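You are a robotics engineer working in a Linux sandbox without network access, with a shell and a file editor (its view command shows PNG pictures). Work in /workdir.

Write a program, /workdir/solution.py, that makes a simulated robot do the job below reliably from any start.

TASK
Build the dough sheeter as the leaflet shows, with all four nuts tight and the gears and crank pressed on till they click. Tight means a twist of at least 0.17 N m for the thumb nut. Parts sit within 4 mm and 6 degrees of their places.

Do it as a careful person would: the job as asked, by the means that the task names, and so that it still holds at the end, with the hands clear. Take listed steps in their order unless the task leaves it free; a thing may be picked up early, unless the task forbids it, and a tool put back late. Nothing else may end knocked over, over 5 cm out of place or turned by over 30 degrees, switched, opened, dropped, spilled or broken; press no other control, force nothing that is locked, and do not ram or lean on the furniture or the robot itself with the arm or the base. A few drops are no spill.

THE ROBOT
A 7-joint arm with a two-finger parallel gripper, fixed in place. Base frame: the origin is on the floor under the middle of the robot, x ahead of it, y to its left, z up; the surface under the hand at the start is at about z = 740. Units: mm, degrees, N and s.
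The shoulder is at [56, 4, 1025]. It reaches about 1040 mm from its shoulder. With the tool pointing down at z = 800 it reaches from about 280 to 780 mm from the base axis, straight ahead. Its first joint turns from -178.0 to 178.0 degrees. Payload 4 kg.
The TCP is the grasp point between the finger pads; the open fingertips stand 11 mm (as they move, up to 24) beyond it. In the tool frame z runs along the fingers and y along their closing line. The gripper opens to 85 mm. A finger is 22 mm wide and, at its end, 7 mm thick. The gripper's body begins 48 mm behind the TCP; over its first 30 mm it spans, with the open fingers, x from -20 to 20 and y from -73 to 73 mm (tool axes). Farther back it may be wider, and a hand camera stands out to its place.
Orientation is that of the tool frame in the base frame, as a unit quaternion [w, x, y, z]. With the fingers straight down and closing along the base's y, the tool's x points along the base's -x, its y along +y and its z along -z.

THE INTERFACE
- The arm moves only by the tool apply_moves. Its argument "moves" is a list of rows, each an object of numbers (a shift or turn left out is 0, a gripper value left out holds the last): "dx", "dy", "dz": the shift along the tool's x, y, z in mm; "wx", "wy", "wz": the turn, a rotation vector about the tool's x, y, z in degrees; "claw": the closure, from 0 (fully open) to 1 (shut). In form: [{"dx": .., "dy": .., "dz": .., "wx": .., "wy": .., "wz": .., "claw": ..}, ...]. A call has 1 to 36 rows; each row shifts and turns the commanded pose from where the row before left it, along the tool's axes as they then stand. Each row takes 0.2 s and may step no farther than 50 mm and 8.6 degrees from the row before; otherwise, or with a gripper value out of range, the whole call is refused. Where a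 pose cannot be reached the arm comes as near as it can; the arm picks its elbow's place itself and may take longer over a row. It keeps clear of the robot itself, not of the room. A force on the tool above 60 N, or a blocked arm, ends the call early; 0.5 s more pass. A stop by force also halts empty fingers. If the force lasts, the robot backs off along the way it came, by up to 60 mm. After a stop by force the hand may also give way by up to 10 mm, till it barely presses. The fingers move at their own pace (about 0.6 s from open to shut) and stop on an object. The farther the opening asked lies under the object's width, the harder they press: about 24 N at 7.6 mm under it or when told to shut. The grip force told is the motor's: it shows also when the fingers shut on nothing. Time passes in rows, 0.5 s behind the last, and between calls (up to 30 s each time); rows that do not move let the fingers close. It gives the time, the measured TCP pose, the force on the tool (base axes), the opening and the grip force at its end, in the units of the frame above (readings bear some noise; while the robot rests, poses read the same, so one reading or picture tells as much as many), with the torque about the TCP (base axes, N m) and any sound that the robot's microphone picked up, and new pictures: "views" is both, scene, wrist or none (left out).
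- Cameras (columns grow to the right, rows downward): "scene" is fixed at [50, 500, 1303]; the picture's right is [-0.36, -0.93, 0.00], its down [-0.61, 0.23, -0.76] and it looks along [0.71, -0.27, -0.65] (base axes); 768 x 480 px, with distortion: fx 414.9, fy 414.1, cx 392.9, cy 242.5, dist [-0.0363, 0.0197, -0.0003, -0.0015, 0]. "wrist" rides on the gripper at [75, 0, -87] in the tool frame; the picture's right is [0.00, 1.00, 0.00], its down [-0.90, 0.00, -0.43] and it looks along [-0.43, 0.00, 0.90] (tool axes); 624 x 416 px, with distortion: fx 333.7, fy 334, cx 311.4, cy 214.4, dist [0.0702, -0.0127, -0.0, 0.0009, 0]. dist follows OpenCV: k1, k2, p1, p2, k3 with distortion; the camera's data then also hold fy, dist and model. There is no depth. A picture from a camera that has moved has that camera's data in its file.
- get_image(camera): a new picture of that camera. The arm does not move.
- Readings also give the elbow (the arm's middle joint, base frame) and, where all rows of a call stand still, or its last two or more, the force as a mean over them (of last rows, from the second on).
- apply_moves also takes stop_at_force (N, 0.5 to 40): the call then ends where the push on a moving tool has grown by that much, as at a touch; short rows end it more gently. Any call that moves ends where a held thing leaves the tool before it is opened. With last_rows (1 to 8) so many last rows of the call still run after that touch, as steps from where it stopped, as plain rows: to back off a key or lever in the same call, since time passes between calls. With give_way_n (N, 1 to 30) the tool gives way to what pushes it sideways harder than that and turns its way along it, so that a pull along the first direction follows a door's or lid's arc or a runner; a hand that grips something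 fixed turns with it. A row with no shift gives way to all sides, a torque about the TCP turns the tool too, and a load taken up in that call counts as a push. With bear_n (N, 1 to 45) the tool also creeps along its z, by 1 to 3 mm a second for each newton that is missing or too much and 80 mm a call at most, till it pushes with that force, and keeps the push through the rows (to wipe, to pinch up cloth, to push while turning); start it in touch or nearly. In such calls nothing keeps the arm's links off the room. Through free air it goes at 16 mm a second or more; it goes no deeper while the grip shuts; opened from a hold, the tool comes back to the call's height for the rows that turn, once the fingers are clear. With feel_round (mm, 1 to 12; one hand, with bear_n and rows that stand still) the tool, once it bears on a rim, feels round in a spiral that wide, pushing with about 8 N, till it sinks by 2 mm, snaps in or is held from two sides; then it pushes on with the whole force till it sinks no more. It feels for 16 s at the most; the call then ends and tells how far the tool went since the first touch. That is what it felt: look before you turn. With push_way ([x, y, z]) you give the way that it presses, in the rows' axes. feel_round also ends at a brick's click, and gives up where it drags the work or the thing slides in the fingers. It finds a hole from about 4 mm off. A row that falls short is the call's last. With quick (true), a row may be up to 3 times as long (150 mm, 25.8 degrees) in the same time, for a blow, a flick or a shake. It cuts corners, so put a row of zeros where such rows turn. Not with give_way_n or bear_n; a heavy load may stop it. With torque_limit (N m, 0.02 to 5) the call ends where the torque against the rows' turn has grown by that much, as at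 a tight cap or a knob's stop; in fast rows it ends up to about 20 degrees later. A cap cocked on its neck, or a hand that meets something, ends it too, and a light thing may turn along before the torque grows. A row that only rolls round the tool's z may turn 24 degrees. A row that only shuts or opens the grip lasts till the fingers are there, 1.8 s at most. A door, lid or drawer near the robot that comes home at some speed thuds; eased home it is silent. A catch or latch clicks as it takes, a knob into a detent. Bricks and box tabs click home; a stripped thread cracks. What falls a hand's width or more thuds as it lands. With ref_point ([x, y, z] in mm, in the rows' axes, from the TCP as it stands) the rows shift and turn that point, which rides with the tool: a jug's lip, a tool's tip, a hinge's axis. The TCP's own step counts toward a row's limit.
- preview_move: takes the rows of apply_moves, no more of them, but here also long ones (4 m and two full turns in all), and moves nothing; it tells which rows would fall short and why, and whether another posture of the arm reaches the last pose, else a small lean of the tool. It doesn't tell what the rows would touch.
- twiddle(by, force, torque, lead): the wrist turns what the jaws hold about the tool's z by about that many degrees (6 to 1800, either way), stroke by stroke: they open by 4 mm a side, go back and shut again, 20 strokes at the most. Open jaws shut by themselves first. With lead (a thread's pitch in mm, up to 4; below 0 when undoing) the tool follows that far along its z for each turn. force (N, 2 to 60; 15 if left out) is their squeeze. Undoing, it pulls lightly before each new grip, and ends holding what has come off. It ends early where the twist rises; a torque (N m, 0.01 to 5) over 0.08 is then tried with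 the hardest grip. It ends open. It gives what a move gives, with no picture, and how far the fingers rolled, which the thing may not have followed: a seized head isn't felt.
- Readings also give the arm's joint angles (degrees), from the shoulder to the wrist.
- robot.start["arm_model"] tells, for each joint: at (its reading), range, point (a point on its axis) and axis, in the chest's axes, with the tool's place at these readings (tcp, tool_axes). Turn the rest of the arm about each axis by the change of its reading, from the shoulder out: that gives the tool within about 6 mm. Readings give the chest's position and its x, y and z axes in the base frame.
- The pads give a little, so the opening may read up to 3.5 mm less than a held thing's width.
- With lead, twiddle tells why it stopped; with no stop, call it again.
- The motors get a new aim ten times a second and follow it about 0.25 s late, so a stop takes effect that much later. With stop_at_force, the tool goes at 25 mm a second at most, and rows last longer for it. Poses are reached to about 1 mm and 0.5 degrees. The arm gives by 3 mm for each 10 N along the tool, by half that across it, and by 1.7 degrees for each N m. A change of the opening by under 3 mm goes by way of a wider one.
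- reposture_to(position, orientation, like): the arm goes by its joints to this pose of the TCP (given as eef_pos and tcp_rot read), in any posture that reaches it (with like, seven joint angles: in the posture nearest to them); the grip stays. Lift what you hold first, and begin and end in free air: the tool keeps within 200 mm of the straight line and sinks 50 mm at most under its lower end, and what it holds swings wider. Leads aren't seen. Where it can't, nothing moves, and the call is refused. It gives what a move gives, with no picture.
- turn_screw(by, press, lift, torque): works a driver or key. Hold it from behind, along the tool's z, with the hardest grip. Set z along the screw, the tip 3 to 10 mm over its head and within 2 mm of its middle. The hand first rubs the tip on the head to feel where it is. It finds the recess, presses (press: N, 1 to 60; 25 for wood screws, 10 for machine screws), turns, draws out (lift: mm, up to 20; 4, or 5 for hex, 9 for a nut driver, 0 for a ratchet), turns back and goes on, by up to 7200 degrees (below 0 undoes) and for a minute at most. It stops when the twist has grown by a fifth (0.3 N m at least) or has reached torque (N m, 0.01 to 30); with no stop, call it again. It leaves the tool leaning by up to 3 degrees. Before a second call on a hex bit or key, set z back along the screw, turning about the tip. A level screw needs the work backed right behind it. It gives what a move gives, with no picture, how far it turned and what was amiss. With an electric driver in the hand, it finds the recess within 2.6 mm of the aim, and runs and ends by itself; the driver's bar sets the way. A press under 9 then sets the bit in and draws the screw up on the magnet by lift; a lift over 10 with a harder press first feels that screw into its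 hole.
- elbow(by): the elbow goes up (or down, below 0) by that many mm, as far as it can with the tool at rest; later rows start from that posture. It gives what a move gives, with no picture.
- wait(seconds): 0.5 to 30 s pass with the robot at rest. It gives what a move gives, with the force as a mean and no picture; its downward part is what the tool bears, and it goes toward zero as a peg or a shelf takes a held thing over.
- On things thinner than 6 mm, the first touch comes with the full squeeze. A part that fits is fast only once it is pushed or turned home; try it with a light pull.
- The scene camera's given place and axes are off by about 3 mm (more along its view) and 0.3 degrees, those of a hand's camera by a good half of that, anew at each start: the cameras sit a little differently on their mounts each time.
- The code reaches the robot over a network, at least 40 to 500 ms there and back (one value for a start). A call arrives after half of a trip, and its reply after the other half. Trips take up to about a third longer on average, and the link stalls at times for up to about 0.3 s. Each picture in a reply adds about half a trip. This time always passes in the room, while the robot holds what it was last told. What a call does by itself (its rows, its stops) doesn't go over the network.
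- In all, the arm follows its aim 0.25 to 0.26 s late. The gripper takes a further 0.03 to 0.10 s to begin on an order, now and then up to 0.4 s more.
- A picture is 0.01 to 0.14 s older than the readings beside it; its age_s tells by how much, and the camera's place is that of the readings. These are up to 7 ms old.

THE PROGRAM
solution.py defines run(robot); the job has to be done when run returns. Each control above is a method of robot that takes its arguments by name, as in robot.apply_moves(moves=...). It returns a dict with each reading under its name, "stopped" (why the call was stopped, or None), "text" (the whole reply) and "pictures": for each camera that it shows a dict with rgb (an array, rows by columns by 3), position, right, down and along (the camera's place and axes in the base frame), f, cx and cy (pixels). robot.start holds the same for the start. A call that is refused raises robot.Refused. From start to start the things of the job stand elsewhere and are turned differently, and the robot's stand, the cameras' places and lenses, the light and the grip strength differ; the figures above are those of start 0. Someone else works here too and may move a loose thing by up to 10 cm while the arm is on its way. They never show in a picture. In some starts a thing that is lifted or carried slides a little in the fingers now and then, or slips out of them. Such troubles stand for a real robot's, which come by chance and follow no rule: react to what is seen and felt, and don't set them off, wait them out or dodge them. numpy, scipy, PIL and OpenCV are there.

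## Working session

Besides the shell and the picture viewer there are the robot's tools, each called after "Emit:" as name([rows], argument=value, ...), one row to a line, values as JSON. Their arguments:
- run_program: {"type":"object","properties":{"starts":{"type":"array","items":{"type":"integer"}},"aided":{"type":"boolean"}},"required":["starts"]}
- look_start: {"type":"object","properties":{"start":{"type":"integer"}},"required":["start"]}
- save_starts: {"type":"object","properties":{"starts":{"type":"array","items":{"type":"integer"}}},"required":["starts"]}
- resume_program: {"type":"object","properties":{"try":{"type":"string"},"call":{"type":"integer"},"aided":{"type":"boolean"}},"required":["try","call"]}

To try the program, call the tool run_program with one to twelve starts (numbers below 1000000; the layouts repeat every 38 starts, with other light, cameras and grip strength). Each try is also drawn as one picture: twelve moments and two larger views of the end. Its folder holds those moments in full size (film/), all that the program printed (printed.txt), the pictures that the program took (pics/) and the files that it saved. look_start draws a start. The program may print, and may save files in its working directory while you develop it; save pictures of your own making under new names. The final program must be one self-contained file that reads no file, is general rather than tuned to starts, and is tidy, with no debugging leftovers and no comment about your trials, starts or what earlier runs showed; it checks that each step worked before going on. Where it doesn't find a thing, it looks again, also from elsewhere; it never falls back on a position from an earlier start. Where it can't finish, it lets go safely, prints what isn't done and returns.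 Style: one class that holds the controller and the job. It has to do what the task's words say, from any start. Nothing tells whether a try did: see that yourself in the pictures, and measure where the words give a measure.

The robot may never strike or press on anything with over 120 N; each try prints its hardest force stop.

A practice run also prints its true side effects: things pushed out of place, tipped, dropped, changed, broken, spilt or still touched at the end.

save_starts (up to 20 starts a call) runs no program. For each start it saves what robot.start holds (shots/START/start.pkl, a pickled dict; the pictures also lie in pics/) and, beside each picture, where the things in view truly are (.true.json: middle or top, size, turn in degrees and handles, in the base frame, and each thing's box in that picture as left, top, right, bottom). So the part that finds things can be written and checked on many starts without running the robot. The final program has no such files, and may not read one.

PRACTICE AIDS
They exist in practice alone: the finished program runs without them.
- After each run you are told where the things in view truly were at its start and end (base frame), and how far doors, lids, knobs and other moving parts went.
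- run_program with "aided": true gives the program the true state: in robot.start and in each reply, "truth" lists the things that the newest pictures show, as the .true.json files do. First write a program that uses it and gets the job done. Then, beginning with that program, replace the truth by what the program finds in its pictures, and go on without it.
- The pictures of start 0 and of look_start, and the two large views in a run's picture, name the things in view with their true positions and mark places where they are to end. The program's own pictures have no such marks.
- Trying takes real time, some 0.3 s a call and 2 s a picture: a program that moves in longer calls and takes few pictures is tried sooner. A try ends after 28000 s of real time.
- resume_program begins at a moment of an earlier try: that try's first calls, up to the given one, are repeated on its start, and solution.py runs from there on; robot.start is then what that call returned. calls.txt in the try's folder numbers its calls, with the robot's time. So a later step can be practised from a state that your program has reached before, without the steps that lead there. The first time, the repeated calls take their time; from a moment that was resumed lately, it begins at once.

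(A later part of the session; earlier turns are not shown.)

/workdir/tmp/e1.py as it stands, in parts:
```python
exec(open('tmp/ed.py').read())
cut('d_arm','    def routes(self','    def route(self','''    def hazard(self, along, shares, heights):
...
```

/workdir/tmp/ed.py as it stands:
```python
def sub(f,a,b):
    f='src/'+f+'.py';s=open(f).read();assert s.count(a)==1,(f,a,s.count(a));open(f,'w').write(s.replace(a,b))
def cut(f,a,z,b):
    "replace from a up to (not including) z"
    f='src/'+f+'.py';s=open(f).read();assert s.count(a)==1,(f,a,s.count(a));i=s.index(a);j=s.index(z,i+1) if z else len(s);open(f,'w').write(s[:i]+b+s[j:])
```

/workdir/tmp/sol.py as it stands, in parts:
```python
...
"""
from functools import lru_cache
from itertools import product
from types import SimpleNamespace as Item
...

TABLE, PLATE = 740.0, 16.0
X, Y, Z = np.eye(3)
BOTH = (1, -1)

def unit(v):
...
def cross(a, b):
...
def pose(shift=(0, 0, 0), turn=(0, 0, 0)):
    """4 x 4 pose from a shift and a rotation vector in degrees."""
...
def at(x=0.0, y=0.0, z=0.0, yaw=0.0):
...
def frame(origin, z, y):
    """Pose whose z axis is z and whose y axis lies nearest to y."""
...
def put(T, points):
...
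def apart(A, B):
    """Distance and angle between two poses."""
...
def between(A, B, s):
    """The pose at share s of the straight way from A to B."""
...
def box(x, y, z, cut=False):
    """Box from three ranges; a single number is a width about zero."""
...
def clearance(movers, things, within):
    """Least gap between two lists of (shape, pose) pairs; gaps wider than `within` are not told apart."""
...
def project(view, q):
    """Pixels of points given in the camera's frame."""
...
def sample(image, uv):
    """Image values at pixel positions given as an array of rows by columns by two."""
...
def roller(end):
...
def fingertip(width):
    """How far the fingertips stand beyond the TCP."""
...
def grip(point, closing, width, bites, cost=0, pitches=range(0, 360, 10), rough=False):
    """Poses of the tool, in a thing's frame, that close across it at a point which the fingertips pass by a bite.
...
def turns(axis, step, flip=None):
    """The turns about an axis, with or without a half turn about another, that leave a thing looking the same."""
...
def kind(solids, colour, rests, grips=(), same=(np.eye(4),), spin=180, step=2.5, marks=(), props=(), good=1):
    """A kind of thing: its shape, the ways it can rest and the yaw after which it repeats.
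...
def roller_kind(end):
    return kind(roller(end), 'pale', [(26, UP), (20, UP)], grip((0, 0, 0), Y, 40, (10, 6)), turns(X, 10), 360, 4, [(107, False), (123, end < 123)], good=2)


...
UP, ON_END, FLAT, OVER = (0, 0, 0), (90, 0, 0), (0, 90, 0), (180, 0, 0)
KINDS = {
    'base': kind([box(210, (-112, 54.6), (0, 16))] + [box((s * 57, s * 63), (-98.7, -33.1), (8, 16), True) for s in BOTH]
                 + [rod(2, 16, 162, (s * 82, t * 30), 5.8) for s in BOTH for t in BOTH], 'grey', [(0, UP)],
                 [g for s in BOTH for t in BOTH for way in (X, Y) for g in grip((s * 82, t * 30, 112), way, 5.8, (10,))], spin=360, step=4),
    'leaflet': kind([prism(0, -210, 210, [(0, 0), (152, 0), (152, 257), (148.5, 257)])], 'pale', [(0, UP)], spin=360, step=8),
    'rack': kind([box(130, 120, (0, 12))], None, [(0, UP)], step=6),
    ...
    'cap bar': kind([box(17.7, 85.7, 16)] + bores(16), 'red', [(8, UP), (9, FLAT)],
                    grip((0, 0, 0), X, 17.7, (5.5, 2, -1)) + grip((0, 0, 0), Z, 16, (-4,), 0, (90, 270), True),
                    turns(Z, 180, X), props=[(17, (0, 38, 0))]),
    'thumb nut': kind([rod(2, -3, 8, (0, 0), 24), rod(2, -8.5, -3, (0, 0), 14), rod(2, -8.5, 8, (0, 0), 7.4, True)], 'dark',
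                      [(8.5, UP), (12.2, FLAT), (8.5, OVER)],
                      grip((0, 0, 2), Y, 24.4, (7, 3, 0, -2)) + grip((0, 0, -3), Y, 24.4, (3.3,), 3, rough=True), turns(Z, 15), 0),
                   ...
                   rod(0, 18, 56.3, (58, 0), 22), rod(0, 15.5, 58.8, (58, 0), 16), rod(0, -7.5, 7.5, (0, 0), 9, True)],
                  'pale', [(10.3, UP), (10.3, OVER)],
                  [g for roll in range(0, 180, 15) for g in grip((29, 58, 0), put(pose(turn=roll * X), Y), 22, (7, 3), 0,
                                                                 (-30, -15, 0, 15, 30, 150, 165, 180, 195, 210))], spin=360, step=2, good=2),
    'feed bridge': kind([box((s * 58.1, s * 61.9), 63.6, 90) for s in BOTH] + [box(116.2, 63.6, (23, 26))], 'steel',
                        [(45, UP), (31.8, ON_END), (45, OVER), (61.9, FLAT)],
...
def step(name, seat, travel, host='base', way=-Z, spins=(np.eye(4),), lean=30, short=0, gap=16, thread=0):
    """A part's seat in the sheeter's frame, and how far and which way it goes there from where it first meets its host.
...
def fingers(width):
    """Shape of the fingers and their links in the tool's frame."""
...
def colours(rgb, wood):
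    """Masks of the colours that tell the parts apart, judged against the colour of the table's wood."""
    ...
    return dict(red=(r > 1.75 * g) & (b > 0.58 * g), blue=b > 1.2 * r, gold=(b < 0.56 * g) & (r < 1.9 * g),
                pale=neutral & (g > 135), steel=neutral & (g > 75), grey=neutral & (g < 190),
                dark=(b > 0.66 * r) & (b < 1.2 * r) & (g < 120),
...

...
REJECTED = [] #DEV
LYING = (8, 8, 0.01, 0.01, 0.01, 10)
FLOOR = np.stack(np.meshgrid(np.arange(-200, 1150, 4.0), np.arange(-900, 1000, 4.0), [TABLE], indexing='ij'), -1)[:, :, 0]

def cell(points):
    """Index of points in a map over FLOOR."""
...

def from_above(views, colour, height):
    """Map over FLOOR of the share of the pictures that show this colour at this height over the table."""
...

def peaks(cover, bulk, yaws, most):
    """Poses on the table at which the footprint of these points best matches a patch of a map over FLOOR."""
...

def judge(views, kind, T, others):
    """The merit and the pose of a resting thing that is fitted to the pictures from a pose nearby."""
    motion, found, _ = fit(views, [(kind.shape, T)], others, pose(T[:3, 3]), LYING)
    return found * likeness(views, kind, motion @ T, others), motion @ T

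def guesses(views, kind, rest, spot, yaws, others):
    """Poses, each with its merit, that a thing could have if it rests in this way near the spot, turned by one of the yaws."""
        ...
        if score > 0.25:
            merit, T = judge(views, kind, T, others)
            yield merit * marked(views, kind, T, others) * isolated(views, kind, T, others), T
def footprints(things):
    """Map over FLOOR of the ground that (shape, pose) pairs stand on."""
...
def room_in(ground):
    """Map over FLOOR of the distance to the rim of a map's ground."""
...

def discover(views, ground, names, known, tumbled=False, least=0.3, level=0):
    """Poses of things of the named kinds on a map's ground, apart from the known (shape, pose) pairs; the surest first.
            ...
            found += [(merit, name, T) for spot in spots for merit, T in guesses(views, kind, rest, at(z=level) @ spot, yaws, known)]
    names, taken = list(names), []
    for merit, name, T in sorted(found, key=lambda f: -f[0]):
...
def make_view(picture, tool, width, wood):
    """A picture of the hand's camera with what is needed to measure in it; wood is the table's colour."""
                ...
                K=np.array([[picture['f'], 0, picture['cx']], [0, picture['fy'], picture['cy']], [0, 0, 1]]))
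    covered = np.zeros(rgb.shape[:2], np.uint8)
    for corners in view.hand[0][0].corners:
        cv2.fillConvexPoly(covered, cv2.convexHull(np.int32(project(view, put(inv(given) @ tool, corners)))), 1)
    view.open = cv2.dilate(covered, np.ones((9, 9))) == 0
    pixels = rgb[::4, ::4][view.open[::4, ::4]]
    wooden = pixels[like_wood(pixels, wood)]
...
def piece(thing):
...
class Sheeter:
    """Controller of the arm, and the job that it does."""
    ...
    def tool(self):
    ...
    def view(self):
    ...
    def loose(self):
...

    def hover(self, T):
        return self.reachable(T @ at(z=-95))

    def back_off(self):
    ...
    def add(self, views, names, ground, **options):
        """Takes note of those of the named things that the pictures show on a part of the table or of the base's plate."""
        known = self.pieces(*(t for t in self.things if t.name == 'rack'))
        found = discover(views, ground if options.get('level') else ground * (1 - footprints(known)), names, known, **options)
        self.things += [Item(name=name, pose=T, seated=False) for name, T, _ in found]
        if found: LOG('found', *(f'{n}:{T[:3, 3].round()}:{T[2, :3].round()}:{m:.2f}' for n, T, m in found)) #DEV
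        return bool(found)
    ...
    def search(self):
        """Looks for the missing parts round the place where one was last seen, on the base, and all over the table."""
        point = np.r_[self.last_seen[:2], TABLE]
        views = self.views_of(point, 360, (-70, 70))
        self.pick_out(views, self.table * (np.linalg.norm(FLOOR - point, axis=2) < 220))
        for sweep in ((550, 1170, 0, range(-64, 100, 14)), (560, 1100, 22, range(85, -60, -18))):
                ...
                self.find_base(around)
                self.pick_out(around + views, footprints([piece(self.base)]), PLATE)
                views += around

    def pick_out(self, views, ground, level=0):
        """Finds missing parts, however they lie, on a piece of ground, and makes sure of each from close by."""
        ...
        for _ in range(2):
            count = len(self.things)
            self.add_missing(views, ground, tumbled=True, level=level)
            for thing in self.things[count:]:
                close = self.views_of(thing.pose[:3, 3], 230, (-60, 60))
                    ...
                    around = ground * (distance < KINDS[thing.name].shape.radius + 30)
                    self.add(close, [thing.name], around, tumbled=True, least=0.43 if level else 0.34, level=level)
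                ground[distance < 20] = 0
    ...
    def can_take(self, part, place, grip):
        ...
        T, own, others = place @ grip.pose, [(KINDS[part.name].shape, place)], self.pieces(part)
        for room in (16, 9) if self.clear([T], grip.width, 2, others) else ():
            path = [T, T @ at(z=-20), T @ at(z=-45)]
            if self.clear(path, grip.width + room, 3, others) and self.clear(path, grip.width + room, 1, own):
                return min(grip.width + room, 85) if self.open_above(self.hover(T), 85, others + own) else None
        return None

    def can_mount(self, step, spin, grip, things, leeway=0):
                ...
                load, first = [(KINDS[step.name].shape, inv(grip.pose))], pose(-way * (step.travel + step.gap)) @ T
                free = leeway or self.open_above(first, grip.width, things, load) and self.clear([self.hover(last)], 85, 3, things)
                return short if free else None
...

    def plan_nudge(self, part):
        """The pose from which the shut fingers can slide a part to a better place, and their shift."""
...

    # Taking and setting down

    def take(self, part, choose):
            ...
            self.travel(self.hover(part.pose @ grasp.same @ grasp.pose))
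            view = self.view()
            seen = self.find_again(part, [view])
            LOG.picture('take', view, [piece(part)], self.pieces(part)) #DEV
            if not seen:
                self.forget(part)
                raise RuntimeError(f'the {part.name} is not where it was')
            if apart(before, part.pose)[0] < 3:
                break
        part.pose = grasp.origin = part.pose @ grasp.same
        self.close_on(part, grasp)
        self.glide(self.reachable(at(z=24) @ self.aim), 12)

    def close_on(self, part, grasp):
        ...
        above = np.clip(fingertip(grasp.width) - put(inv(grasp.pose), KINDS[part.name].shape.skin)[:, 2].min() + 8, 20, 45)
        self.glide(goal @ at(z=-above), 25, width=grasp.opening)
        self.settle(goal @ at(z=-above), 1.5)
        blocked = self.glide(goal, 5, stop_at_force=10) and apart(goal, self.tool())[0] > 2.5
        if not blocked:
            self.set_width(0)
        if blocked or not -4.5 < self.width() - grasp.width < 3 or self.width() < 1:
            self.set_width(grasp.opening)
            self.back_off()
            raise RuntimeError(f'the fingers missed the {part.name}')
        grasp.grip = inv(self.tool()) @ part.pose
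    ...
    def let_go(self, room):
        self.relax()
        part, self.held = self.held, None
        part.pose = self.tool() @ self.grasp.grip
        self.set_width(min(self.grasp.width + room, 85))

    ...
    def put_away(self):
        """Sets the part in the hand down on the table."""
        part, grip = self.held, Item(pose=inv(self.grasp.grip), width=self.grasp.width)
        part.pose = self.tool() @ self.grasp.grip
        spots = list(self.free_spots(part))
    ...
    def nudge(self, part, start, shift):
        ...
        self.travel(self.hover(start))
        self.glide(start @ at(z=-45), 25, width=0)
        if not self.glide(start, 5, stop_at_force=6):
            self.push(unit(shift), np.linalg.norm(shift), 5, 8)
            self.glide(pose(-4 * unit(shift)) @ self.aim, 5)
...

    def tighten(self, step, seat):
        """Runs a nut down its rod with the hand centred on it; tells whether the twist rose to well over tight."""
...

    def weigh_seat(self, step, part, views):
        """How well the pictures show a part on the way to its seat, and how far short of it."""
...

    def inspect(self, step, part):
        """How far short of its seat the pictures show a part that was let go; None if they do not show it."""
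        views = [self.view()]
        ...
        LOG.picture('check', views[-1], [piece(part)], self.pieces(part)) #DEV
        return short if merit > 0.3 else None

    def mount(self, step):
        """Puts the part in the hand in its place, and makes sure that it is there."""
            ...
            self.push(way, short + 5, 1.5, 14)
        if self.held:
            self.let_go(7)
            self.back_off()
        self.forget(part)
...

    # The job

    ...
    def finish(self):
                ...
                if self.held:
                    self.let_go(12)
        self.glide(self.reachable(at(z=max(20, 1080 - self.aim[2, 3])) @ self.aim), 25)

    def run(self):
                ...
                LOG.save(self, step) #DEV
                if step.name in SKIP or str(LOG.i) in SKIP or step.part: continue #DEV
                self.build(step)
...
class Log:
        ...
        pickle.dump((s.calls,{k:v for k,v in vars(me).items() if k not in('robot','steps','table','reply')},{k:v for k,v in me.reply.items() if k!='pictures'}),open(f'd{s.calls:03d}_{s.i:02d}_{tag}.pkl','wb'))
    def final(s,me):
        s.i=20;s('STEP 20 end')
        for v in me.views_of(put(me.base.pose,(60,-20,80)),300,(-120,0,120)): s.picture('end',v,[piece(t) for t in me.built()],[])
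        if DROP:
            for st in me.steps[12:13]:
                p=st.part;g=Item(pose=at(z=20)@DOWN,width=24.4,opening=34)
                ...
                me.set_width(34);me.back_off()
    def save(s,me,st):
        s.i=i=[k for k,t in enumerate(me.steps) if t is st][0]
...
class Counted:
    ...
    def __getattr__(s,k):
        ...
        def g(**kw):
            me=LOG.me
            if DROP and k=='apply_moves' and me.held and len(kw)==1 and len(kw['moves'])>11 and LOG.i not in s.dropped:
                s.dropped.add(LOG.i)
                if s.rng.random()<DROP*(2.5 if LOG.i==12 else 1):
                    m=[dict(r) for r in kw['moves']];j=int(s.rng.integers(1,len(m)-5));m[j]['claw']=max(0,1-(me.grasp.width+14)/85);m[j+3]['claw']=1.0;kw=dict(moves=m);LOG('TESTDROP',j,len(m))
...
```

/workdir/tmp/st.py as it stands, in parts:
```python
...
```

```bash
cd /workdir; export OMP_NUM_THREADS=1; cat > tmp/g1.py <<'E'
exec(open('tmp/ed.py').read())
sub('0_head','from functools import lru_cache\n','from contextlib import suppress\nfrom functools import lru_cache\n')
# parts
sub('b_parts','''    return kind(roller(end), 'pale', [(26, UP), (20, UP)], grip((0, 0, 0), Y, 40, (10, 6)), turns(X, 10), 360, 4, [(107, False), (123, end < 123)], good=2)''',
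'''    grips = [g for x in (0, -20, 20) for g in grip((x, 0, 0), Y, 40, (10, 6), abs(x) / 4)]
    return kind(roller(end), 'pale', [(26, UP), (20, UP)], grips, turns(X, 10), 360, 4, [(107, False), (123, end < 123)], good=2)''')
sub('b_parts','''                    grip((0, 0, 0), X, 17.7, (5.5, 2, -1)) + grip((0, 0, 0), Z, 16, (-4,), 0, (90, 270), True),
''','''                    grip((0, 0, 0), X, 17.7, (5.5, 2, -1)) + grip((0, 0, 0), Z, 16, (-4,), 0, (90, 270), True)
                    + [g for y in (0, -30, 30) for way, width in ((X, 17.7), (Z, 16)) for g in grip((0, y, 0), way, width, (4, -2), 3 + abs(y) / 15, rough=True)],
''')
sub('b_parts','[(8.5, UP), (12.2, FLAT), (8.5, OVER)],','[(8.5, UP), (12.2, FLAT), (11, (0, 47.7, 0)), (8.5, OVER)],')
cut('b_parts',"""                  'pale', [(10.3, UP), (10.3, OVER)],""","    'feed bridge'",
"""                  'pale', [(10.3, UP), (10.3, OVER), (10.2, (-27, -85.9, 0))],
                  [g for way in (put(pose(turn=roll * X), Y) for roll in range(0, 180, 15))
                   for g in grip((29, 58, 0), way, 22, (7, 3), 0, (-30, -15, 0, 15, 30, 150, 165, 180, 195, 210))
                   + grip((40, 58, 0), way, 22, (0,), 3, (45, 135, 225, 315), True)], spin=360, step=2, good=2),
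""")
# hover
sub('d_arm','''    def hover(self, T):
        return self.reachable(T @ at(z=-95))
''','''    def hover(self, T, distances=(95, 140, 190)):
        """The nearest of some poses straight behind T at which the hand has room to open."""
        poses = [self.reachable(T @ at(z=-distance)) for distance in distances]
        return next((P for P in poses if self.clear([P], 85, 4, self.pieces())), poses[0])

    def can_approach(self, T, width, things):
        """Whether the hand can come down open to where it hovers, and go on from there, shut to a width, till it is near T."""
        hover = self.hover(T)
        return self.open_above(hover, 85, things) and self.clear([between(T, hover, share) for share in (0.5, 0.75)], width, 2, things)
''')
sub('f_job','''        for room in (16, 9) if self.clear([T], grip.width, 2, others) else ():
            path = [T, T @ at(z=-20), T @ at(z=-45)]
            if self.clear(path, grip.width + room, 3, others) and self.clear(path, grip.width + room, 1, own):
                return min(grip.width + room, 85) if self.open_above(self.hover(T), 85, others + own) else None
''','''        for room, margin in ((16, 3), (9, 3), (6, 1.5))[:2 + grip.rough] if self.clear([T], grip.width, 2, others) else ():
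            path = [T, T @ at(z=-20), T @ at(z=-45)]
            if self.clear(path, grip.width + room, margin, others) and self.clear(path, grip.width + room, 1, own):
                return min(grip.width + room, 85) if self.can_approach(T, grip.width + room, others + own) else None
''')
sub('f_job','self.clear([self.hover(last)], 85, 3, things)','self.clear([self.hover(last, [95])], 85, 3, things)')
sub('f_job','Item(pose=inv(self.grasp.grip), width=self.grasp.width)\n        part.pose','Item(pose=inv(self.grasp.grip), width=self.grasp.width, rough=False)\n        part.pose')
cut('f_job','    def plan_nudge(self, part):','    # Taking and setting down','''    def pushing_poses(self, part, way):
        """Poses in which the shut fingers stand just behind a part that is to slide along a way; the most upright first."""
        skin = put(part.pose, KINDS[part.name].shape.skin)
        foot = np.r_[put(part.pose, KINDS[part.name].shape.bulk).mean(0)[:2], skin[:, 2].min()]
        leans = [np.zeros(3)] + [put(at(yaw=yaw), slope * way) for slope in (0.35, 0.75, 1.3) for yaw in range(0, 360, 45)]
        for lean, across in product(leans, (way, -way, cross(Z, way), cross(way, Z))):
            T = frame(foot, lean - Z, across) @ at(z=-fingertip(0))
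            T = at(z=foot[2] + 3 - put(T, fingers(0).skin)[:, 2].min()) @ T
            for back in range(16, 130, 8) if self.strain(T) < np.inf else ():
                start = pose(-back * way) @ T
                if clearance([(fingers(0), start), (fingers(0), start @ at(z=-25))], [piece(part)], 4) >= 4:
                    yield start
                    break

    def plan_nudge(self, part):
        """The pose from which the shut fingers can slide a part to a better place, and their shift."""
        shape, others, merit = KINDS[part.name].shape, self.pieces(part), self.comfort(part)[0]
        middle, edge = put(part.pose, shape.bulk).mean(0), room_in(self.table)
        for distance, obstacles in ((65, others), (30, others), (50, self.pieces(*self.loose()))):
            ways = [way for way in (put(at(yaw=yaw), X) for yaw in range(0, 360, 15)) if edge[cell(middle + distance * way)] > 45]
            for way in sorted(ways, key=lambda way: -merit[cell(middle + 70 * way)]):
                if clearance([(shape, pose(way * distance * s + 3 * Z) @ part.pose) for s in (0.3, 0.65, 1)], obstacles, 0.5) < 0.5:
                    continue
                for T in self.pushing_poses(part, way):
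                    path = [pose(way * s) @ T for s in np.linspace(0, distance + 8, 5)]
                    if (self.strain(T) + self.strain(path[-1]) < np.inf and self.clear([T, T @ at(z=-20), T @ at(z=-45)], 0, 3, others)
                            and self.clear(path + [path[-1] @ at(z=-40)], 0, 2, obstacles)
                            and self.can_approach(T, 0, self.pieces()) and self.can_approach(path[-1], 0, others)):
                        return T, way * (distance + 8)
        return None

''')
cut('f_job','''            view = self.view()
            seen = self.find_again(part, [view])''','''        part.pose = grasp.origin''','''            view = self.view()
            plain = self.find_again(part, [view])
            LOG.picture('take', view, [piece(part)], self.pieces(part)) #DEV
            if not plain:
                if not self.find_again(part, [view, self.best_view(part, view)]):
                    self.forget(part)
                    raise RuntimeError(f'the {part.name} is not where it was')
                self.travel(self.hover(part.pose @ grasp.same @ grasp.pose))
            if apart(before, part.pose)[0] < 3:
                break
''')
sub('f_job','''        self.glide(goal @ at(z=-above), 25, width=grasp.opening)
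''','''        self.set_width(grasp.opening)
        self.glide(goal @ at(z=-above), 25)
''')
sub('f_job','''        self.glide(start @ at(z=-45), 25, width=0)
''','''        self.set_width(0)
        self.glide(start @ at(z=-45), 25)
''')
sub('f_job','self.push(unit(shift), np.linalg.norm(shift), 5, 8)','self.push(unit(shift), np.linalg.norm(shift), 5, 10)')
sub('f_job','''        part, self.held = self.held, None
        part.pose = self.tool() @ self.grasp.grip
''','''        if self.held:
            self.held.pose, self.held = self.tool() @ self.grasp.grip, None
''')
sub('f_job','''                if self.held:
                    self.let_go(12)
''','''                self.let_go(12)
''')
cut('f_job','    def tighten(self, step, seat):','    def weigh_seat','''    def twist(self, seat, squeeze, torque):
        """Turns a nut on by a few strokes with the hand centred on it; tells whether the twist rose to the torque."""
        centred = at(z=2) @ seat @ self.grasp.pose
        start = frame(centred[:3, 3], centred[:3, 2], self.aim[:3, 1])
        turn = self.reply['joint angles'][6] - 75
        self.send([start @ at(yaw=turn * share) for share in np.linspace(0, 1, int(abs(turn) / 22) + 2)])
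        self.reply = self.robot.twiddle(by=150, force=squeeze, torque=torque, lead=1)
        self.aim = self.tool()
        LOG.move(self, 0, None, dict(torque=torque)) #DEV
        return 'torque asked for' in self.reply['text']

    def tighten(self, seat):
        """Runs a nut down its rod till the twist is well over tight, then gives it a firm last turn; tells whether it got tight."""
        tight = any(self.twist(seat, 15 if count < 16 else 60, 1.5 * TIGHT) for count in range(24))
        if tight and not self.twist(seat, 60, 2.6 * TIGHT):
            self.twist(seat, 60, 2.6 * TIGHT)
        return tight

''')
sub('0_head','TABLE, PLATE = 740.0, 16.0\n','TABLE, PLATE = 740.0, 16.0\nTIGHT = 0.17  # N m\n')
sub('f_job','''    def inspect(self, step, part):
        """How far short of its seat the pictures show a part that was let go; None if they do not show it."""''',
'''    def inspect(self, step, part, least):
        """How far short of its seat the pictures show a part that was let go; None if they do not show it with the least merit."""''')
sub('f_job','return short if merit > 0.3 else None','return short if merit > least else None')
cut('f_job','    def mount(self, step):','    # The job','''    def enter(self, step):
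        """Brings the part in the hand to its seat, backing out and trying again if it sticks; gives the seat and whether it felt home."""
        for attempt in range(4):
            seat = self.line_up(step)
            home = self.insert(step, seat)
            deep = self.remaining(step, seat) < max(step.travel - 9 if attempt else 0, min(step.travel - 6, 6)) and not step.snaps
            if home or deep or self.push(-self.way(step), step.travel + step.gap - self.remaining(step, seat), 4, 12):
                return seat, home
            LOG('TROUBLE', 'stuck') #DEV
        self.base_found = False
        raise RuntimeError(f'the {step.name} does not go in')

    def secure(self, step, part, seat, home):
        """Lets a part go and looks whether it sits in its place; if it is short of that, takes it again and presses it on."""
        for attempt in range(4):
            in_hand = self.held is not None
            self.let_go(7)
            part.pose = seat
            tight = not step.thread or in_hand and self.tighten(seat)
            self.back_off()
            short = self.inspect(step, part, 0.3 if in_hand else 0.45)
            if short is not None and short < (4.5 if home else 3 + attempt / 2) and tight:
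                return True
            if short is None or attempt == 3:
                return False
            LOG('TROUBLE', f'short {short:.1f}') #DEV
            seat, way = self.seat(step), self.way(step)
            part.pose = pose(-way * max(short, self.grasp.short)) @ seat
            self.travel(self.hover(part.pose @ self.grasp.pose))
            with suppress(RuntimeError):
                self.close_on(part, self.grasp)
                if not step.snaps and not step.thread:
                    self.wiggle(way)
                self.push(way, short + 5, 1.5, 14)

    def mount(self, step):
        """Puts the part in the hand in its place, and makes sure that it is there; one that slips out on its way in may have got there."""
        part = self.held
        try:
            seat, home = self.enter(step)
        except RuntimeError:
            seat, home = self.seat(step), False
            if self.held or np.linalg.norm(cross((part.pose - seat)[:3, 3], self.way(step))) > 12:
                raise
        self.forget(part)
        self.things.append(part)
        part.seated = True
        try:
            step.part = part if self.secure(step, part, seat, home) else None
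        finally:
            self.forget(part)
            if step.part:
                self.things.append(part)
            elif self.held:
                self.let_go(7)
                self.back_off()
        if not step.part:
            raise RuntimeError(f'the {step.name} is not in its place')

''')
E
python3 tmp/g1.py && python3 make.py out=tmp/sol.py; S=$(grep -h -E "^(NONE|nudge)" tmp/o1.txt tmp/o2.txt | cut -d' ' -f2 | tr '\n' ','); echo $S > tmp/hard.txt; (timeout 400 python3 tmp/mc.py "[$S][::2]" > tmp/o3.txt 2>&1 & timeout 400 python3 tmp/mc.py "[$S][1::2]" > tmp/o4.txt 2>&1; wait); cat tmp/o3.txt tmp/o4.txt | sort
```

```text
NONE 122 018_start3 3 bronze bearing r2 [-99.  69.  20.] y-178 4s
NONE 125 018_start74 17 black gear r0 [-130.    7.   24.] y-96 5s
NONE 135 018_start75 10 cap bar r0 [30. -9. 24.] y59 11s
NONE 231 018_start3 10 cap bar r1 [-25.  13.  25.] y49 13s
NONE 247 018_start58 15 thumb nut r2 [-58. -21.  27.] y-88 12s
NONE 255 018_start3 16 white gear r1 [34. 11. 24.] y-111 16s
nudge 111 018_start75 3 bronze bearing r2 [ 2. 21. 36.] y-84 1s
nudge 117 018_start5 3 bronze bearing r0 [-47. -21.  26.] y109 2s
nudge 132 019_start28 2 bronze bearing r0 [83. 86. 10.] y-59 1s
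nudge 153 019_start21 10 cap bar r0 [-39.  -1.  24.] y-29 9s
nudge 191 018_start14 19 feed bridge r3 [22. -5. 78.] y-78 4s
nudge 209 019_start23 5 gap block r1 [  63. -167.   13.] y50 2s
nudge 217 019_start24 17 black gear r1 [138.  25.   8.] y-102 2s
nudge 225 019_start19 8 top bearing r3 [-34.  42.  33.] y126 6s
nudge 273 018_start17 3 bronze bearing r1 [54. 84. 13.] y-10 1s
nudge 303 018_start7 4 white roller r1 [27.  2. 36.] y-115 3s
nudge 36 018_start7 3 bronze bearing r1 [134. -53.  13.] y-114 0s
nudge 96 018_start3 10 cap bar r1 [11. 29. 25.] y33 6s
plan 305 018_start58 14 thumb nut r0 [ -79. -167.    8.] y47 0s
plan 317 018_start3 18 crank r2 [165.  65.  10.] y126 1s
shift 1 018_start75 10 cap bar r1 [-121.  105.    9.] y112 0s
shift 109 019_start19 10 cap bar r1 [170. 115.   9.] y-173 0s
shift 201 018_start17 10 cap bar r1 [31. 28. 25.] y-173 0s
shift 213 018_start3 13 thumb nut r1 [-32. -55.  28.] y143 2s
shift 221 018_start6 9 top bearing r1 [137.  24.  13.] y115 0s
shift 24 018_start7 6 gap block r1 [24. 83. 13.] y31 0s
shift 251 018_start14 11 cap bar r1 [-96. -62.  25.] y-143 0s
shift 42 018_start14 15 thumb nut r2 [122.  32.  11.] y34 1s
shift 45 019_start39 11 cap bar r0 [106.  81.   8.] y-133 1s
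shift 59 019_start25 11 cap bar r1 [-149.   16.    9.] y-19 0s
shift 6 018_start74 10 cap bar r1 [-45. -61.  25.] y-5 0s
shift 69 018_start10 11 cap bar r1 [124.  43.   9.] y172 0s
```

```bash
cd /workdir; export OMP_NUM_THREADS=1; cat > tmp/g2.py <<'E'
exec(open('tmp/ed.py').read())
sub('c_see',"pale=neutral & (g > 135), steel=neutral & (g > 75), grey=neutral & (g < 190),","pale=neutral & (g > 135), steel=neutral & (g > 75), mirror=neutral | (g < 95), grey=neutral & (g < 190),")
sub('b_parts',"box(116.2, 63.6, (23, 26))], 'steel',","box(116.2, 63.6, (23, 26))], 'mirror',")
sub('c_see','LYING = (8, 8, 0.01, 0.01, 0.01, 10)\n','LYING, LEANING = (8, 8, 0.01, 0.01, 0.01, 10), (8, 8, 4, 6, 6, 10)\n')
cut('c_see','def from_above(views, colour, height):','def peaks(','''def silhouettes(view, things):
    """Mask of the pixels that (shape, pose) pairs cover, with a rim round them."""
    covered = np.zeros(view.rgb.shape[:2], np.uint8)
    for shape, T in things:
        for corners in shape.corners:
            cv2.fillConvexPoly(covered, cv2.convexHull(np.int32(project(view, put(inv(view.pose) @ T, corners)))), 1)
    return cv2.dilate(covered, np.ones((9, 9))) > 0


def from_above(views, colour, height, known=()):
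    """Map over FLOOR of the share of the pictures that show this colour at this height over the table, known things apart."""
    hits, seen = np.zeros((2, *FLOOR.shape[:2]), np.float32)
    for view in views:
        q = put(inv(view.pose), FLOOR[::4, ::4] + height * Z)
        uv = np.float32(np.where(q[..., 2:] > 20, project(view, q), -999))
        uv = cv2.warpAffine(uv, np.float32([[4, 0, 0], [0, 4, 0]]), FLOOR.shape[1::-1], borderMode=cv2.BORDER_REPLICATE)
        shown = view.open & ~silhouettes(view, known)
        hits += sample(np.float32(view.colours[colour] & shown), uv)
        seen += sample(np.float32(shown), uv)
    return hits / (seen + 0.2)


''')
cut('c_see','''    covered = np.zeros(rgb.shape[:2], np.uint8)
    for corners in view.hand''','    pixels = rgb[::4, ::4][view.open','''    view.open = ~silhouettes(view, view.hand)
''')
sub('c_see','''def judge(views, kind, T, others):''','''def judge(views, kind, T, others, sigma=LYING):''')
sub('c_see','others, pose(T[:3, 3]), LYING)','others, pose(T[:3, 3]), sigma)')
sub('c_see','def guesses(views, kind, rest, spot, yaws, others):','def guesses(views, kind, rest, spot, yaws, others, sigma=LYING):')
sub('c_see','merit, T = judge(views, kind, T, others)','merit, T = judge(views, kind, T, others, sigma)')
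cut('c_see','def discover(views','    names, taken = list(names), []','''def leanings(kind):
    """Poses in which a thing has one side on the ground and the other on something else."""
    for (_, rest), axis in product(kind.ladder, (X, Y)):
        length = np.ptp(put(rest, kind.shape.skin) @ cross(Z, axis))
        for side, angle in product(BOTH, {min(40, np.degrees(rise / length)) for rise in (15, 32)}):
            T = pose(turn=side * angle * axis) @ rest
            yield at(z=-put(T, kind.shape.skin)[:, 2].min()) @ T


def sightings(views, kind, rests, ground, level, known, masked, most, sigma=LYING):
    """Merits and poses of a thing in each of the rests, at so many of the spots on a map's ground that show its colour.

    A ground at a level over the table is the base's plate, on which dark things show only by their edges.
    """
    @lru_cache(None)
    def cover(colour, height):
        return from_above(views, colour, level + height, masked) * ground

    for rest in rests:
        bulk, upright = put(rest, kind.shape.bulk), abs(rest[2, 2]) > 0.999
        spin = max(kind.spin, 1) if upright else 360
        if kind.shape.radius > 37:
            yaws = [np.arange(-16, 17, 4) + turn for turn in range(0, spin, 180)]
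        else:
            yaws = [np.arange(0, spin, 9)]
        if level and kind.colour == 'dark':
            spots = [pose(point) for point in FLOOR[::5, ::5][ground[::5, ::5] > 0] if sigma is LYING]
        else:
            colour = 'steel' if kind.colour == 'mirror' and upright else kind.colour
            spots = peaks(cover(colour, 2 * round(np.percentile(bulk[:, 2], 75) / 2)), bulk, np.arange(0, spin, 12), most)
        for spot in spots:
            yield from guesses(views, kind, rest, at(z=level) @ spot, yaws, known, sigma)


def discover(views, ground, names, known, tumbled=False, least=0.3, level=0):
    """Poses of things of the named kinds on a map's ground, apart from the known (shape, pose) pairs; the surest first."""
    found, free = [], ground if level else ground * (1 - footprints(known))
    for name in sorted(set(names)):
        kind = KINDS[name]
        masked = [(shape, T) for shape, T in known if tumbled and (kind.colour in ('dark', 'mirror') or shape is not KINDS['base'].shape)]
        options = list(sightings(views, kind, kind.rests if tumbled else kind.rests[:1], free, level, known, masked, 2 * names.count(name) + 6))
        if tumbled and all(merit < 0.6 for merit, _ in options):
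            options += [(0.85 * merit, T) for merit, T in sightings(views, kind, leanings(kind), ground, level, known, masked, 2, LEANING)]
        found += [(merit, name, T) for merit, T in options]
''')
sub('e_look',"found = discover(views, ground if options.get('level') else ground * (1 - footprints(known)), names, known, **options)","found = discover(views, ground, names, known, **options)")
E
python3 tmp/g2.py && python3 make.py out=tmp/sol.py; sed -n 1,60p dev.py
```

```text
import numpy as np, cv2, json, pickle, glob, time, sys, os
from PIL import Image
np.set_printoptions(suppress=True,precision=2,linewidth=170)
for _f in sorted(glob.glob('/workdir/src/[0abc]_*.py')): exec(compile(open(_f).read(),_f,'exec'))
def loadpic(f):
    c=json.load(open(f[:-3]+'json'));c['rgb']=np.array(Image.open(f).convert('RGB'));return c
def sheet(ims,cols,path='/workdir/tmp/a.png'):
    ims=list(ims)
    while len(ims)%cols: ims.append(np.zeros_like(ims[0]))
    Image.fromarray(np.vstack([np.hstack(ims[i:i+cols]) for i in range(0,len(ims),cols)])).save(path)
def runviews(d,sel=slice(None),width=85):
    fs=sorted(glob.glob(f'{d}/pics/*wrist.png'));c0=loadpic(fs[0]);wood=wood_colour(c0['rgb']);v0=make_view(c0,np.eye(4),85,wood)
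    st=pickle.load(open(f"/workdir/shots/{int(d.split('start')[-1])}/start.pkl",'rb'));T0=np.eye(4);T0[:3,:3]=Rotation.from_quat(np.roll(st['tcp_rot'],-1)).as_matrix();T0[:3,3]=st['eef_pos']
    M=inv(v0.given)@T0;out=[]
    for f in fs[sel]:
        c=loadpic(f);g=make_view(c,np.eye(4),85,wood).given;out.append(make_view(c,g@M,width,wood))
    return out
def draw(v,pieces,others=(),scale=1,col=(0,255,0),im=None):
    if im is None: im=cv2.resize(np.uint8(v.rgb),None,fx=scale,fy=scale,interpolation=cv2.INTER_CUBIC)
    if pieces:
        P,_=edges_of(v,list(pieces),list(others))
        for p in (project(v,put(inv(v.pose),P))+.5)*scale-.5: cv2.circle(im,(int(p[0]*16),int(p[1]*16)),10,col,-1,cv2.LINE_AA,4)
    return im
def yaw_of(T): return np.degrees(np.arctan2(T[1,0],T[0,0]))
def closeup(v,pieces,others=(),size=360,half=None,col=(0,255,0),centre=None):
    sh,T=pieces[0];q=put(inv(v.pose)@T,sh.middle) if centre is None else put(inv(v.pose),centre);m=project(v,q);s=size/(2*(half or sh.radius*1.25)*v.K[0,0]/q[2])
    M=np.array([[s,0,size/2-s*m[0]],[0,s,size/2-s*m[1]]]);im=cv2.warpAffine(np.uint8(v.rgb),M,(size,size),flags=cv2.INTER_CUBIC)
    P,_=edges_of(v,list(pieces),list(others))
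    for p in project(v,put(inv(v.pose),P))*s+M[:,2]: cv2.circle(im,(int(p[0]*16),int(p[1]*16)),14,col,-1,cv2.LINE_AA,4)
    return im
def state(d,i):
    c,v,parts=pickle.load(open(f'{d}/state{i:02d}.pkl','rb'));return Item(**v)
def callview(d,call,st,width=85):
    n=sum(1 for l in open(f'{d}/calls.txt') if 'get_image' in l and int(l.split()[0])<=call)
    f=sorted(glob.glob(f'{d}/pics/*wrist.png'));c=loadpic(f[len(f)-sum('get_image' in l for l in open(f'{d}/calls.txt'))+n-1])
    g=make_view(c,np.eye(4),85,st.wood).given;v=make_view(c,g@inv(st.camera),width,st.wood);v.pose=v.given@st.correction;return v
```

```bash
cd /workdir; export OMP_NUM_THREADS=1; cat > tmp/g3.py <<'E'
exec(open('tmp/ed.py').read())
cut('c_see','def discover(views','    names, taken = list(names), []','''def discover(views, ground, names, known, tumbled=False, least=0.3):
    """Poses of things of the named kinds on a map's ground, apart from the known (shape, pose) pairs; the surest first.

    A tumbled thing may lie on any side, on the table or on the base's plate, and may lean on something.
    """
    base = [(shape, T) for shape, T in known if shape is KINDS['base'].shape]
    found, free, plate = [], ground * (1 - footprints(known)), ground * footprints(base)
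    for name in sorted(set(names)):
        kind, most, options = KINDS[name], 2 * names.count(name) + 6, []
        masked = [(shape, T) for shape, T in known if tumbled and (kind.colour in ('dark', 'mirror') or shape is not KINDS['base'].shape)]
        ways = [(1, kind.rests, free, 0, most, LYING), (0.8 if kind.colour == 'dark' else 1, kind.rests, plate, PLATE, most, LYING),
                (0.85, leanings(kind), ground, 0, 2, LEANING), (0.8, leanings(kind), plate, PLATE, 1, LEANING)]
        for weight, *way in ways if tumbled else [(1, kind.rests[:1], free, 0, most, LYING)]:
            if all(merit < 0.6 for merit, _, _ in options):
                options += [(weight * merit, name, T) for merit, T in sightings(views, kind, known, masked, *way)]
        found += options
''')
sub('c_see','def sightings(views, kind, rests, ground, level, known, masked, most, sigma=LYING):','def sightings(views, kind, known, masked, rests, ground, level, most, sigma):')
sub('e_look',"on a part of the table or of the base's plate.","on a part of the table.")
sub('e_look',"self.pick_out(around + views, footprints([piece(self.base)]), PLATE)","self.pick_out(around + views, self.table * (np.linalg.norm(FLOOR - self.base.pose[:3, 3], axis=2) < 220))")
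sub('e_look',"def pick_out(self, views, ground, level=0):","def pick_out(self, views, ground):")
sub('e_look',"self.add_missing(views, ground, tumbled=True, level=level)","self.add_missing(views, ground, tumbled=True)")
sub('e_look',"tumbled=True, least=0.43 if level else 0.34, level=level)","tumbled=True, least=0.34)")
# dev: stress only when aided, log the truth at each find
sub('z_dev',"if DROP and k=='apply_moves'","if DROP and 'truth' in s.start and k=='apply_moves'")
sub('z_dev',"DROP*(2.5 if LOG.i==12 else 1)","DROP*(2.5 if LOG.i in(12,19) else 1.5 if LOG.i>15 else 1)")
cut('z_dev',"        if DROP:\n            for st in me.steps[12:13]:","    def save(","")
sub('z_dev',"    def final(s,me):","""    def truth(s,me,names):
        L=me.reply.get('truth');L=L if isinstance(L,list) else (L or {}).get('things',[])
        if L and me.last_seen is not None and s.i>=0: s('truth',*(f"{t['name'][-12:]}:{t['centre']}:y{t['yaw']}:t{t['tilt']}" for t in L if any(n in t['name'] for n in names)))
    def final(s,me):""")
sub('e_look',"        point = np.r_[self.last_seen[:2], TABLE]\n","        point = np.r_[self.last_seen[:2], TABLE]\n        LOG.dump(self, 'search') #DEV\n")
sub('e_look',"            count = len(self.things)\n","            count = len(self.things)\n            LOG.truth(self, self.missing()) #DEV\n")
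sub('e_look',"{T[2, :3].round()}:{m:.2f}","{T[2, :3].round(2)}:{m:.2f}")
sub('f_job',"if step.name in SKIP or str(LOG.i) in SKIP or step.part: continue #DEV","if 'truth' in self.robot.start and (step.name in SKIP or str(LOG.i) in SKIP) or step.part: continue #DEV")
E
python3 tmp/g3.py && python3 make.py out=tmp/sol.py; cat > tmp/t7.py <<'E'
exec(open('tmp/st.py').read())
# offline smoke test of the tumbled search on a start picture
for s in (0,5):
    st=pickle.load(open(f'shots/{s}/start.pkl','rb'));me=Sheeter(Item(start=st));v=make_view(st['pictures']['wrist'],me.tool(),85,me.wood)
    tr=json.load(open(f'shots/{s}/pics/000_wrist.true.json'))['things'];print([(t['name'],t['centre']) for t in tr if 'box' in t])
    g=np.ones(FLOOR.shape[:2],np.uint8);b=discover([v],g,['base'],[],least=.15);known=[(KINDS['base'].shape,b[0][1])] if b else [];print([(n,T[:3,3],m) for n,T,m in b])
    for n in ('gap block','cap bar','thumb nut','feed bridge','crank','steel roller','black gear'):
        t=time.time();print(n,[(T[:3,3].round(),T[2,:3].round(2),round(m,2)) for _,T,m in discover([v],g,[n],known,tumbled=True)],round(time.time()-t))
E
python3 tmp/t7.py; cat tmp/plan3.py | head -30
```

```text
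[('sheeter base', [604.0, 107.0, 821.0]), ('slotted cheek', [624.0, 306.0, 800.0]), ('gap block', [329.0, 82.0, 761.0]), ('low bronze bearing', [393.0, 112.0, 750.0]), ('gap block', [476.0, 185.0, 761.0]), ('white roller', [560.0, -188.0, 766.0]), ('steel roller', [632.0, -195.0, 766.0]), ('feed bridge', [400.0, -209.0, 785.0])]
[('base', array([635.  , 102.56, 740.  ]), np.float64(0.7506091329582704))]
gap block [(array([330.,  81., 762.]), array([-0.,  0.,  1.]), np.float64(0.84))] 0
cap bar [(array([616., 317., 748.]), array([-0., -0.,  1.]), np.float64(0.5))] 1
thumb nut [(array([793., 119., 751.]), array([-0.74,  0.  ,  0.67]), np.float64(0.58))] 7
feed bridge [(array([ 400., -212.,  785.]), array([-0., -0.,  1.]), np.float64(0.72))] 1
crank [(array([444., -59., 750.]), array([-0.,  0.,  1.]), np.float64(0.81))] 1
steel roller [(array([ 633., -183.,  766.]), array([0., 0., 1.]), np.float64(0.47))] 1
black gear [(array([365., -85., 764.]), array([-0., -0.,  1.]), np.float64(0.73))] 0
[('sheeter base', [529.0, -30.0, 821.0]), ('slotted cheek', [577.0, 194.0, 800.0]), ('cap bar', [758.0, 302.0, 748.0]), ('low bronze bearing', [452.0, 126.0, 750.0]), ('top bearing', [327.0, 174.0, 757.0]), ('slotted cheek', [600.0, 270.0, 800.0]), ('low bronze bearing', [433.0, 245.0, 750.0]), ('gap block', [613.0, 415.0, 761.0]), ('top bearing', [374.0, 4.0, 757.0]), ('white roller', [560.0, -288.0, 766.0]), ('steel roller', [631.0, -295.0, 766.0]), ('feed bridge', [410.0, -362.0, 785.0]), ('thumb nut', [619.0, 364.0, 748.0])]
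[('base', array([524.5 ,  -3.36, 740.  ]), np.float64(0.6995580552213605))]
gap block [] 0
cap bar [(array([664., 261., 749.]), array([-1., -0., -0.]), np.float64(0.73))] 0
thumb nut [(array([ 960., -186.,  749.]), array([-0., -0.,  1.]), np.float64(0.65))] 1
feed bridge [(array([ 866., -112.,  772.]), array([ 0.,  1., -0.]), np.float64(0.56))] 5
crank [(array([ 444., -152.,  750.]), array([0., 0., 1.]), np.float64(0.72))] 1
steel roller [(array([ 914., -107.,  760.]), array([0., 0., 1.]), np.float64(0.44))] 2
black gear [(array([ 402., -253.,  764.]), array([-0., -0.,  1.]), np.float64(0.65))] 1
exec(open('tmp/st.py').read())
def dry(me,show=False):
    notes=[];prof=[]
    def goto(T):
        me.aim=T;q=me.posture(T);me.reply=dict(me.reply,gripper_width=me.grasp.width if me.held else 85);me.reply['joint angles']=list(q)
    def travel(goal):
        t0=time.time();tight,free=me.route(goal,me.width())
        if me.held:
            sh,U=me.load()[0];P=tight+free
            prof.append((me.held.name,[(put(T@U,sh.skin)[:,2].min()-TABLE) for T in P],[(4*cv2.distanceTransform(me.table,cv2.DIST_L2,5))[cell((T@U)[:3,3])] for T in P],time.time()-t0))
            if tight: notes.append('tight '+me.held.name)
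            bad=[T for T in P if me.posture(T)[3]>143 or me.posture(T)[5]>115]
            if bad: notes.append(f'strain {me.held.name} {len(bad)}')
        goto(goal)
    def take(p,g):
        travel(me.hover(p.pose@g.same@g.pose));T=p.pose@g.same@g.pose;g.grip=inv(g.pose);me.held,me.grasp=p,g;goto(me.reachable(at(z=24)@T))
    def shift(part):
        for thing in sorted(me.loose(), key=lambda t: apart(t.pose, part.pose)[0])[:3]:
            g=me.plan_shift(thing)
            if g:
                notes.append(f'[shift {thing.name} {me.polar(thing.pose@g.same@g.pose)[[1,3,4]].round()} to {g.place[:2,3]}]');take(thing,g);travel(me.reachable(at(z=26)@g.place@g.pose));thing.pose=g.place;me.held=None;goto(me.hover(g.place@g.pose));return
            n=me.plan_nudge(thing)
            if n: notes.append(f'[nudge {thing.name} {me.polar(n[0])[[1,3,4,5]].round()} {n[1].round()}]');thing.pose=pose(unit(n[1])*70)@thing.pose;return
        raise RuntimeError('no grip')
    class Done(Exception): pass
    def drag(v):
        def close_on(h,g): notes.append(f'[drag {v.round()} by {h.name} {put(inv(me.base.pose)@h.pose@g.pose,12*Z).round()}]');raise Done
        me.close_on=close_on;me.travel=travel
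        try: Sheeter.drag(me,v)
        except Done: me.move_base(pose(v))
```

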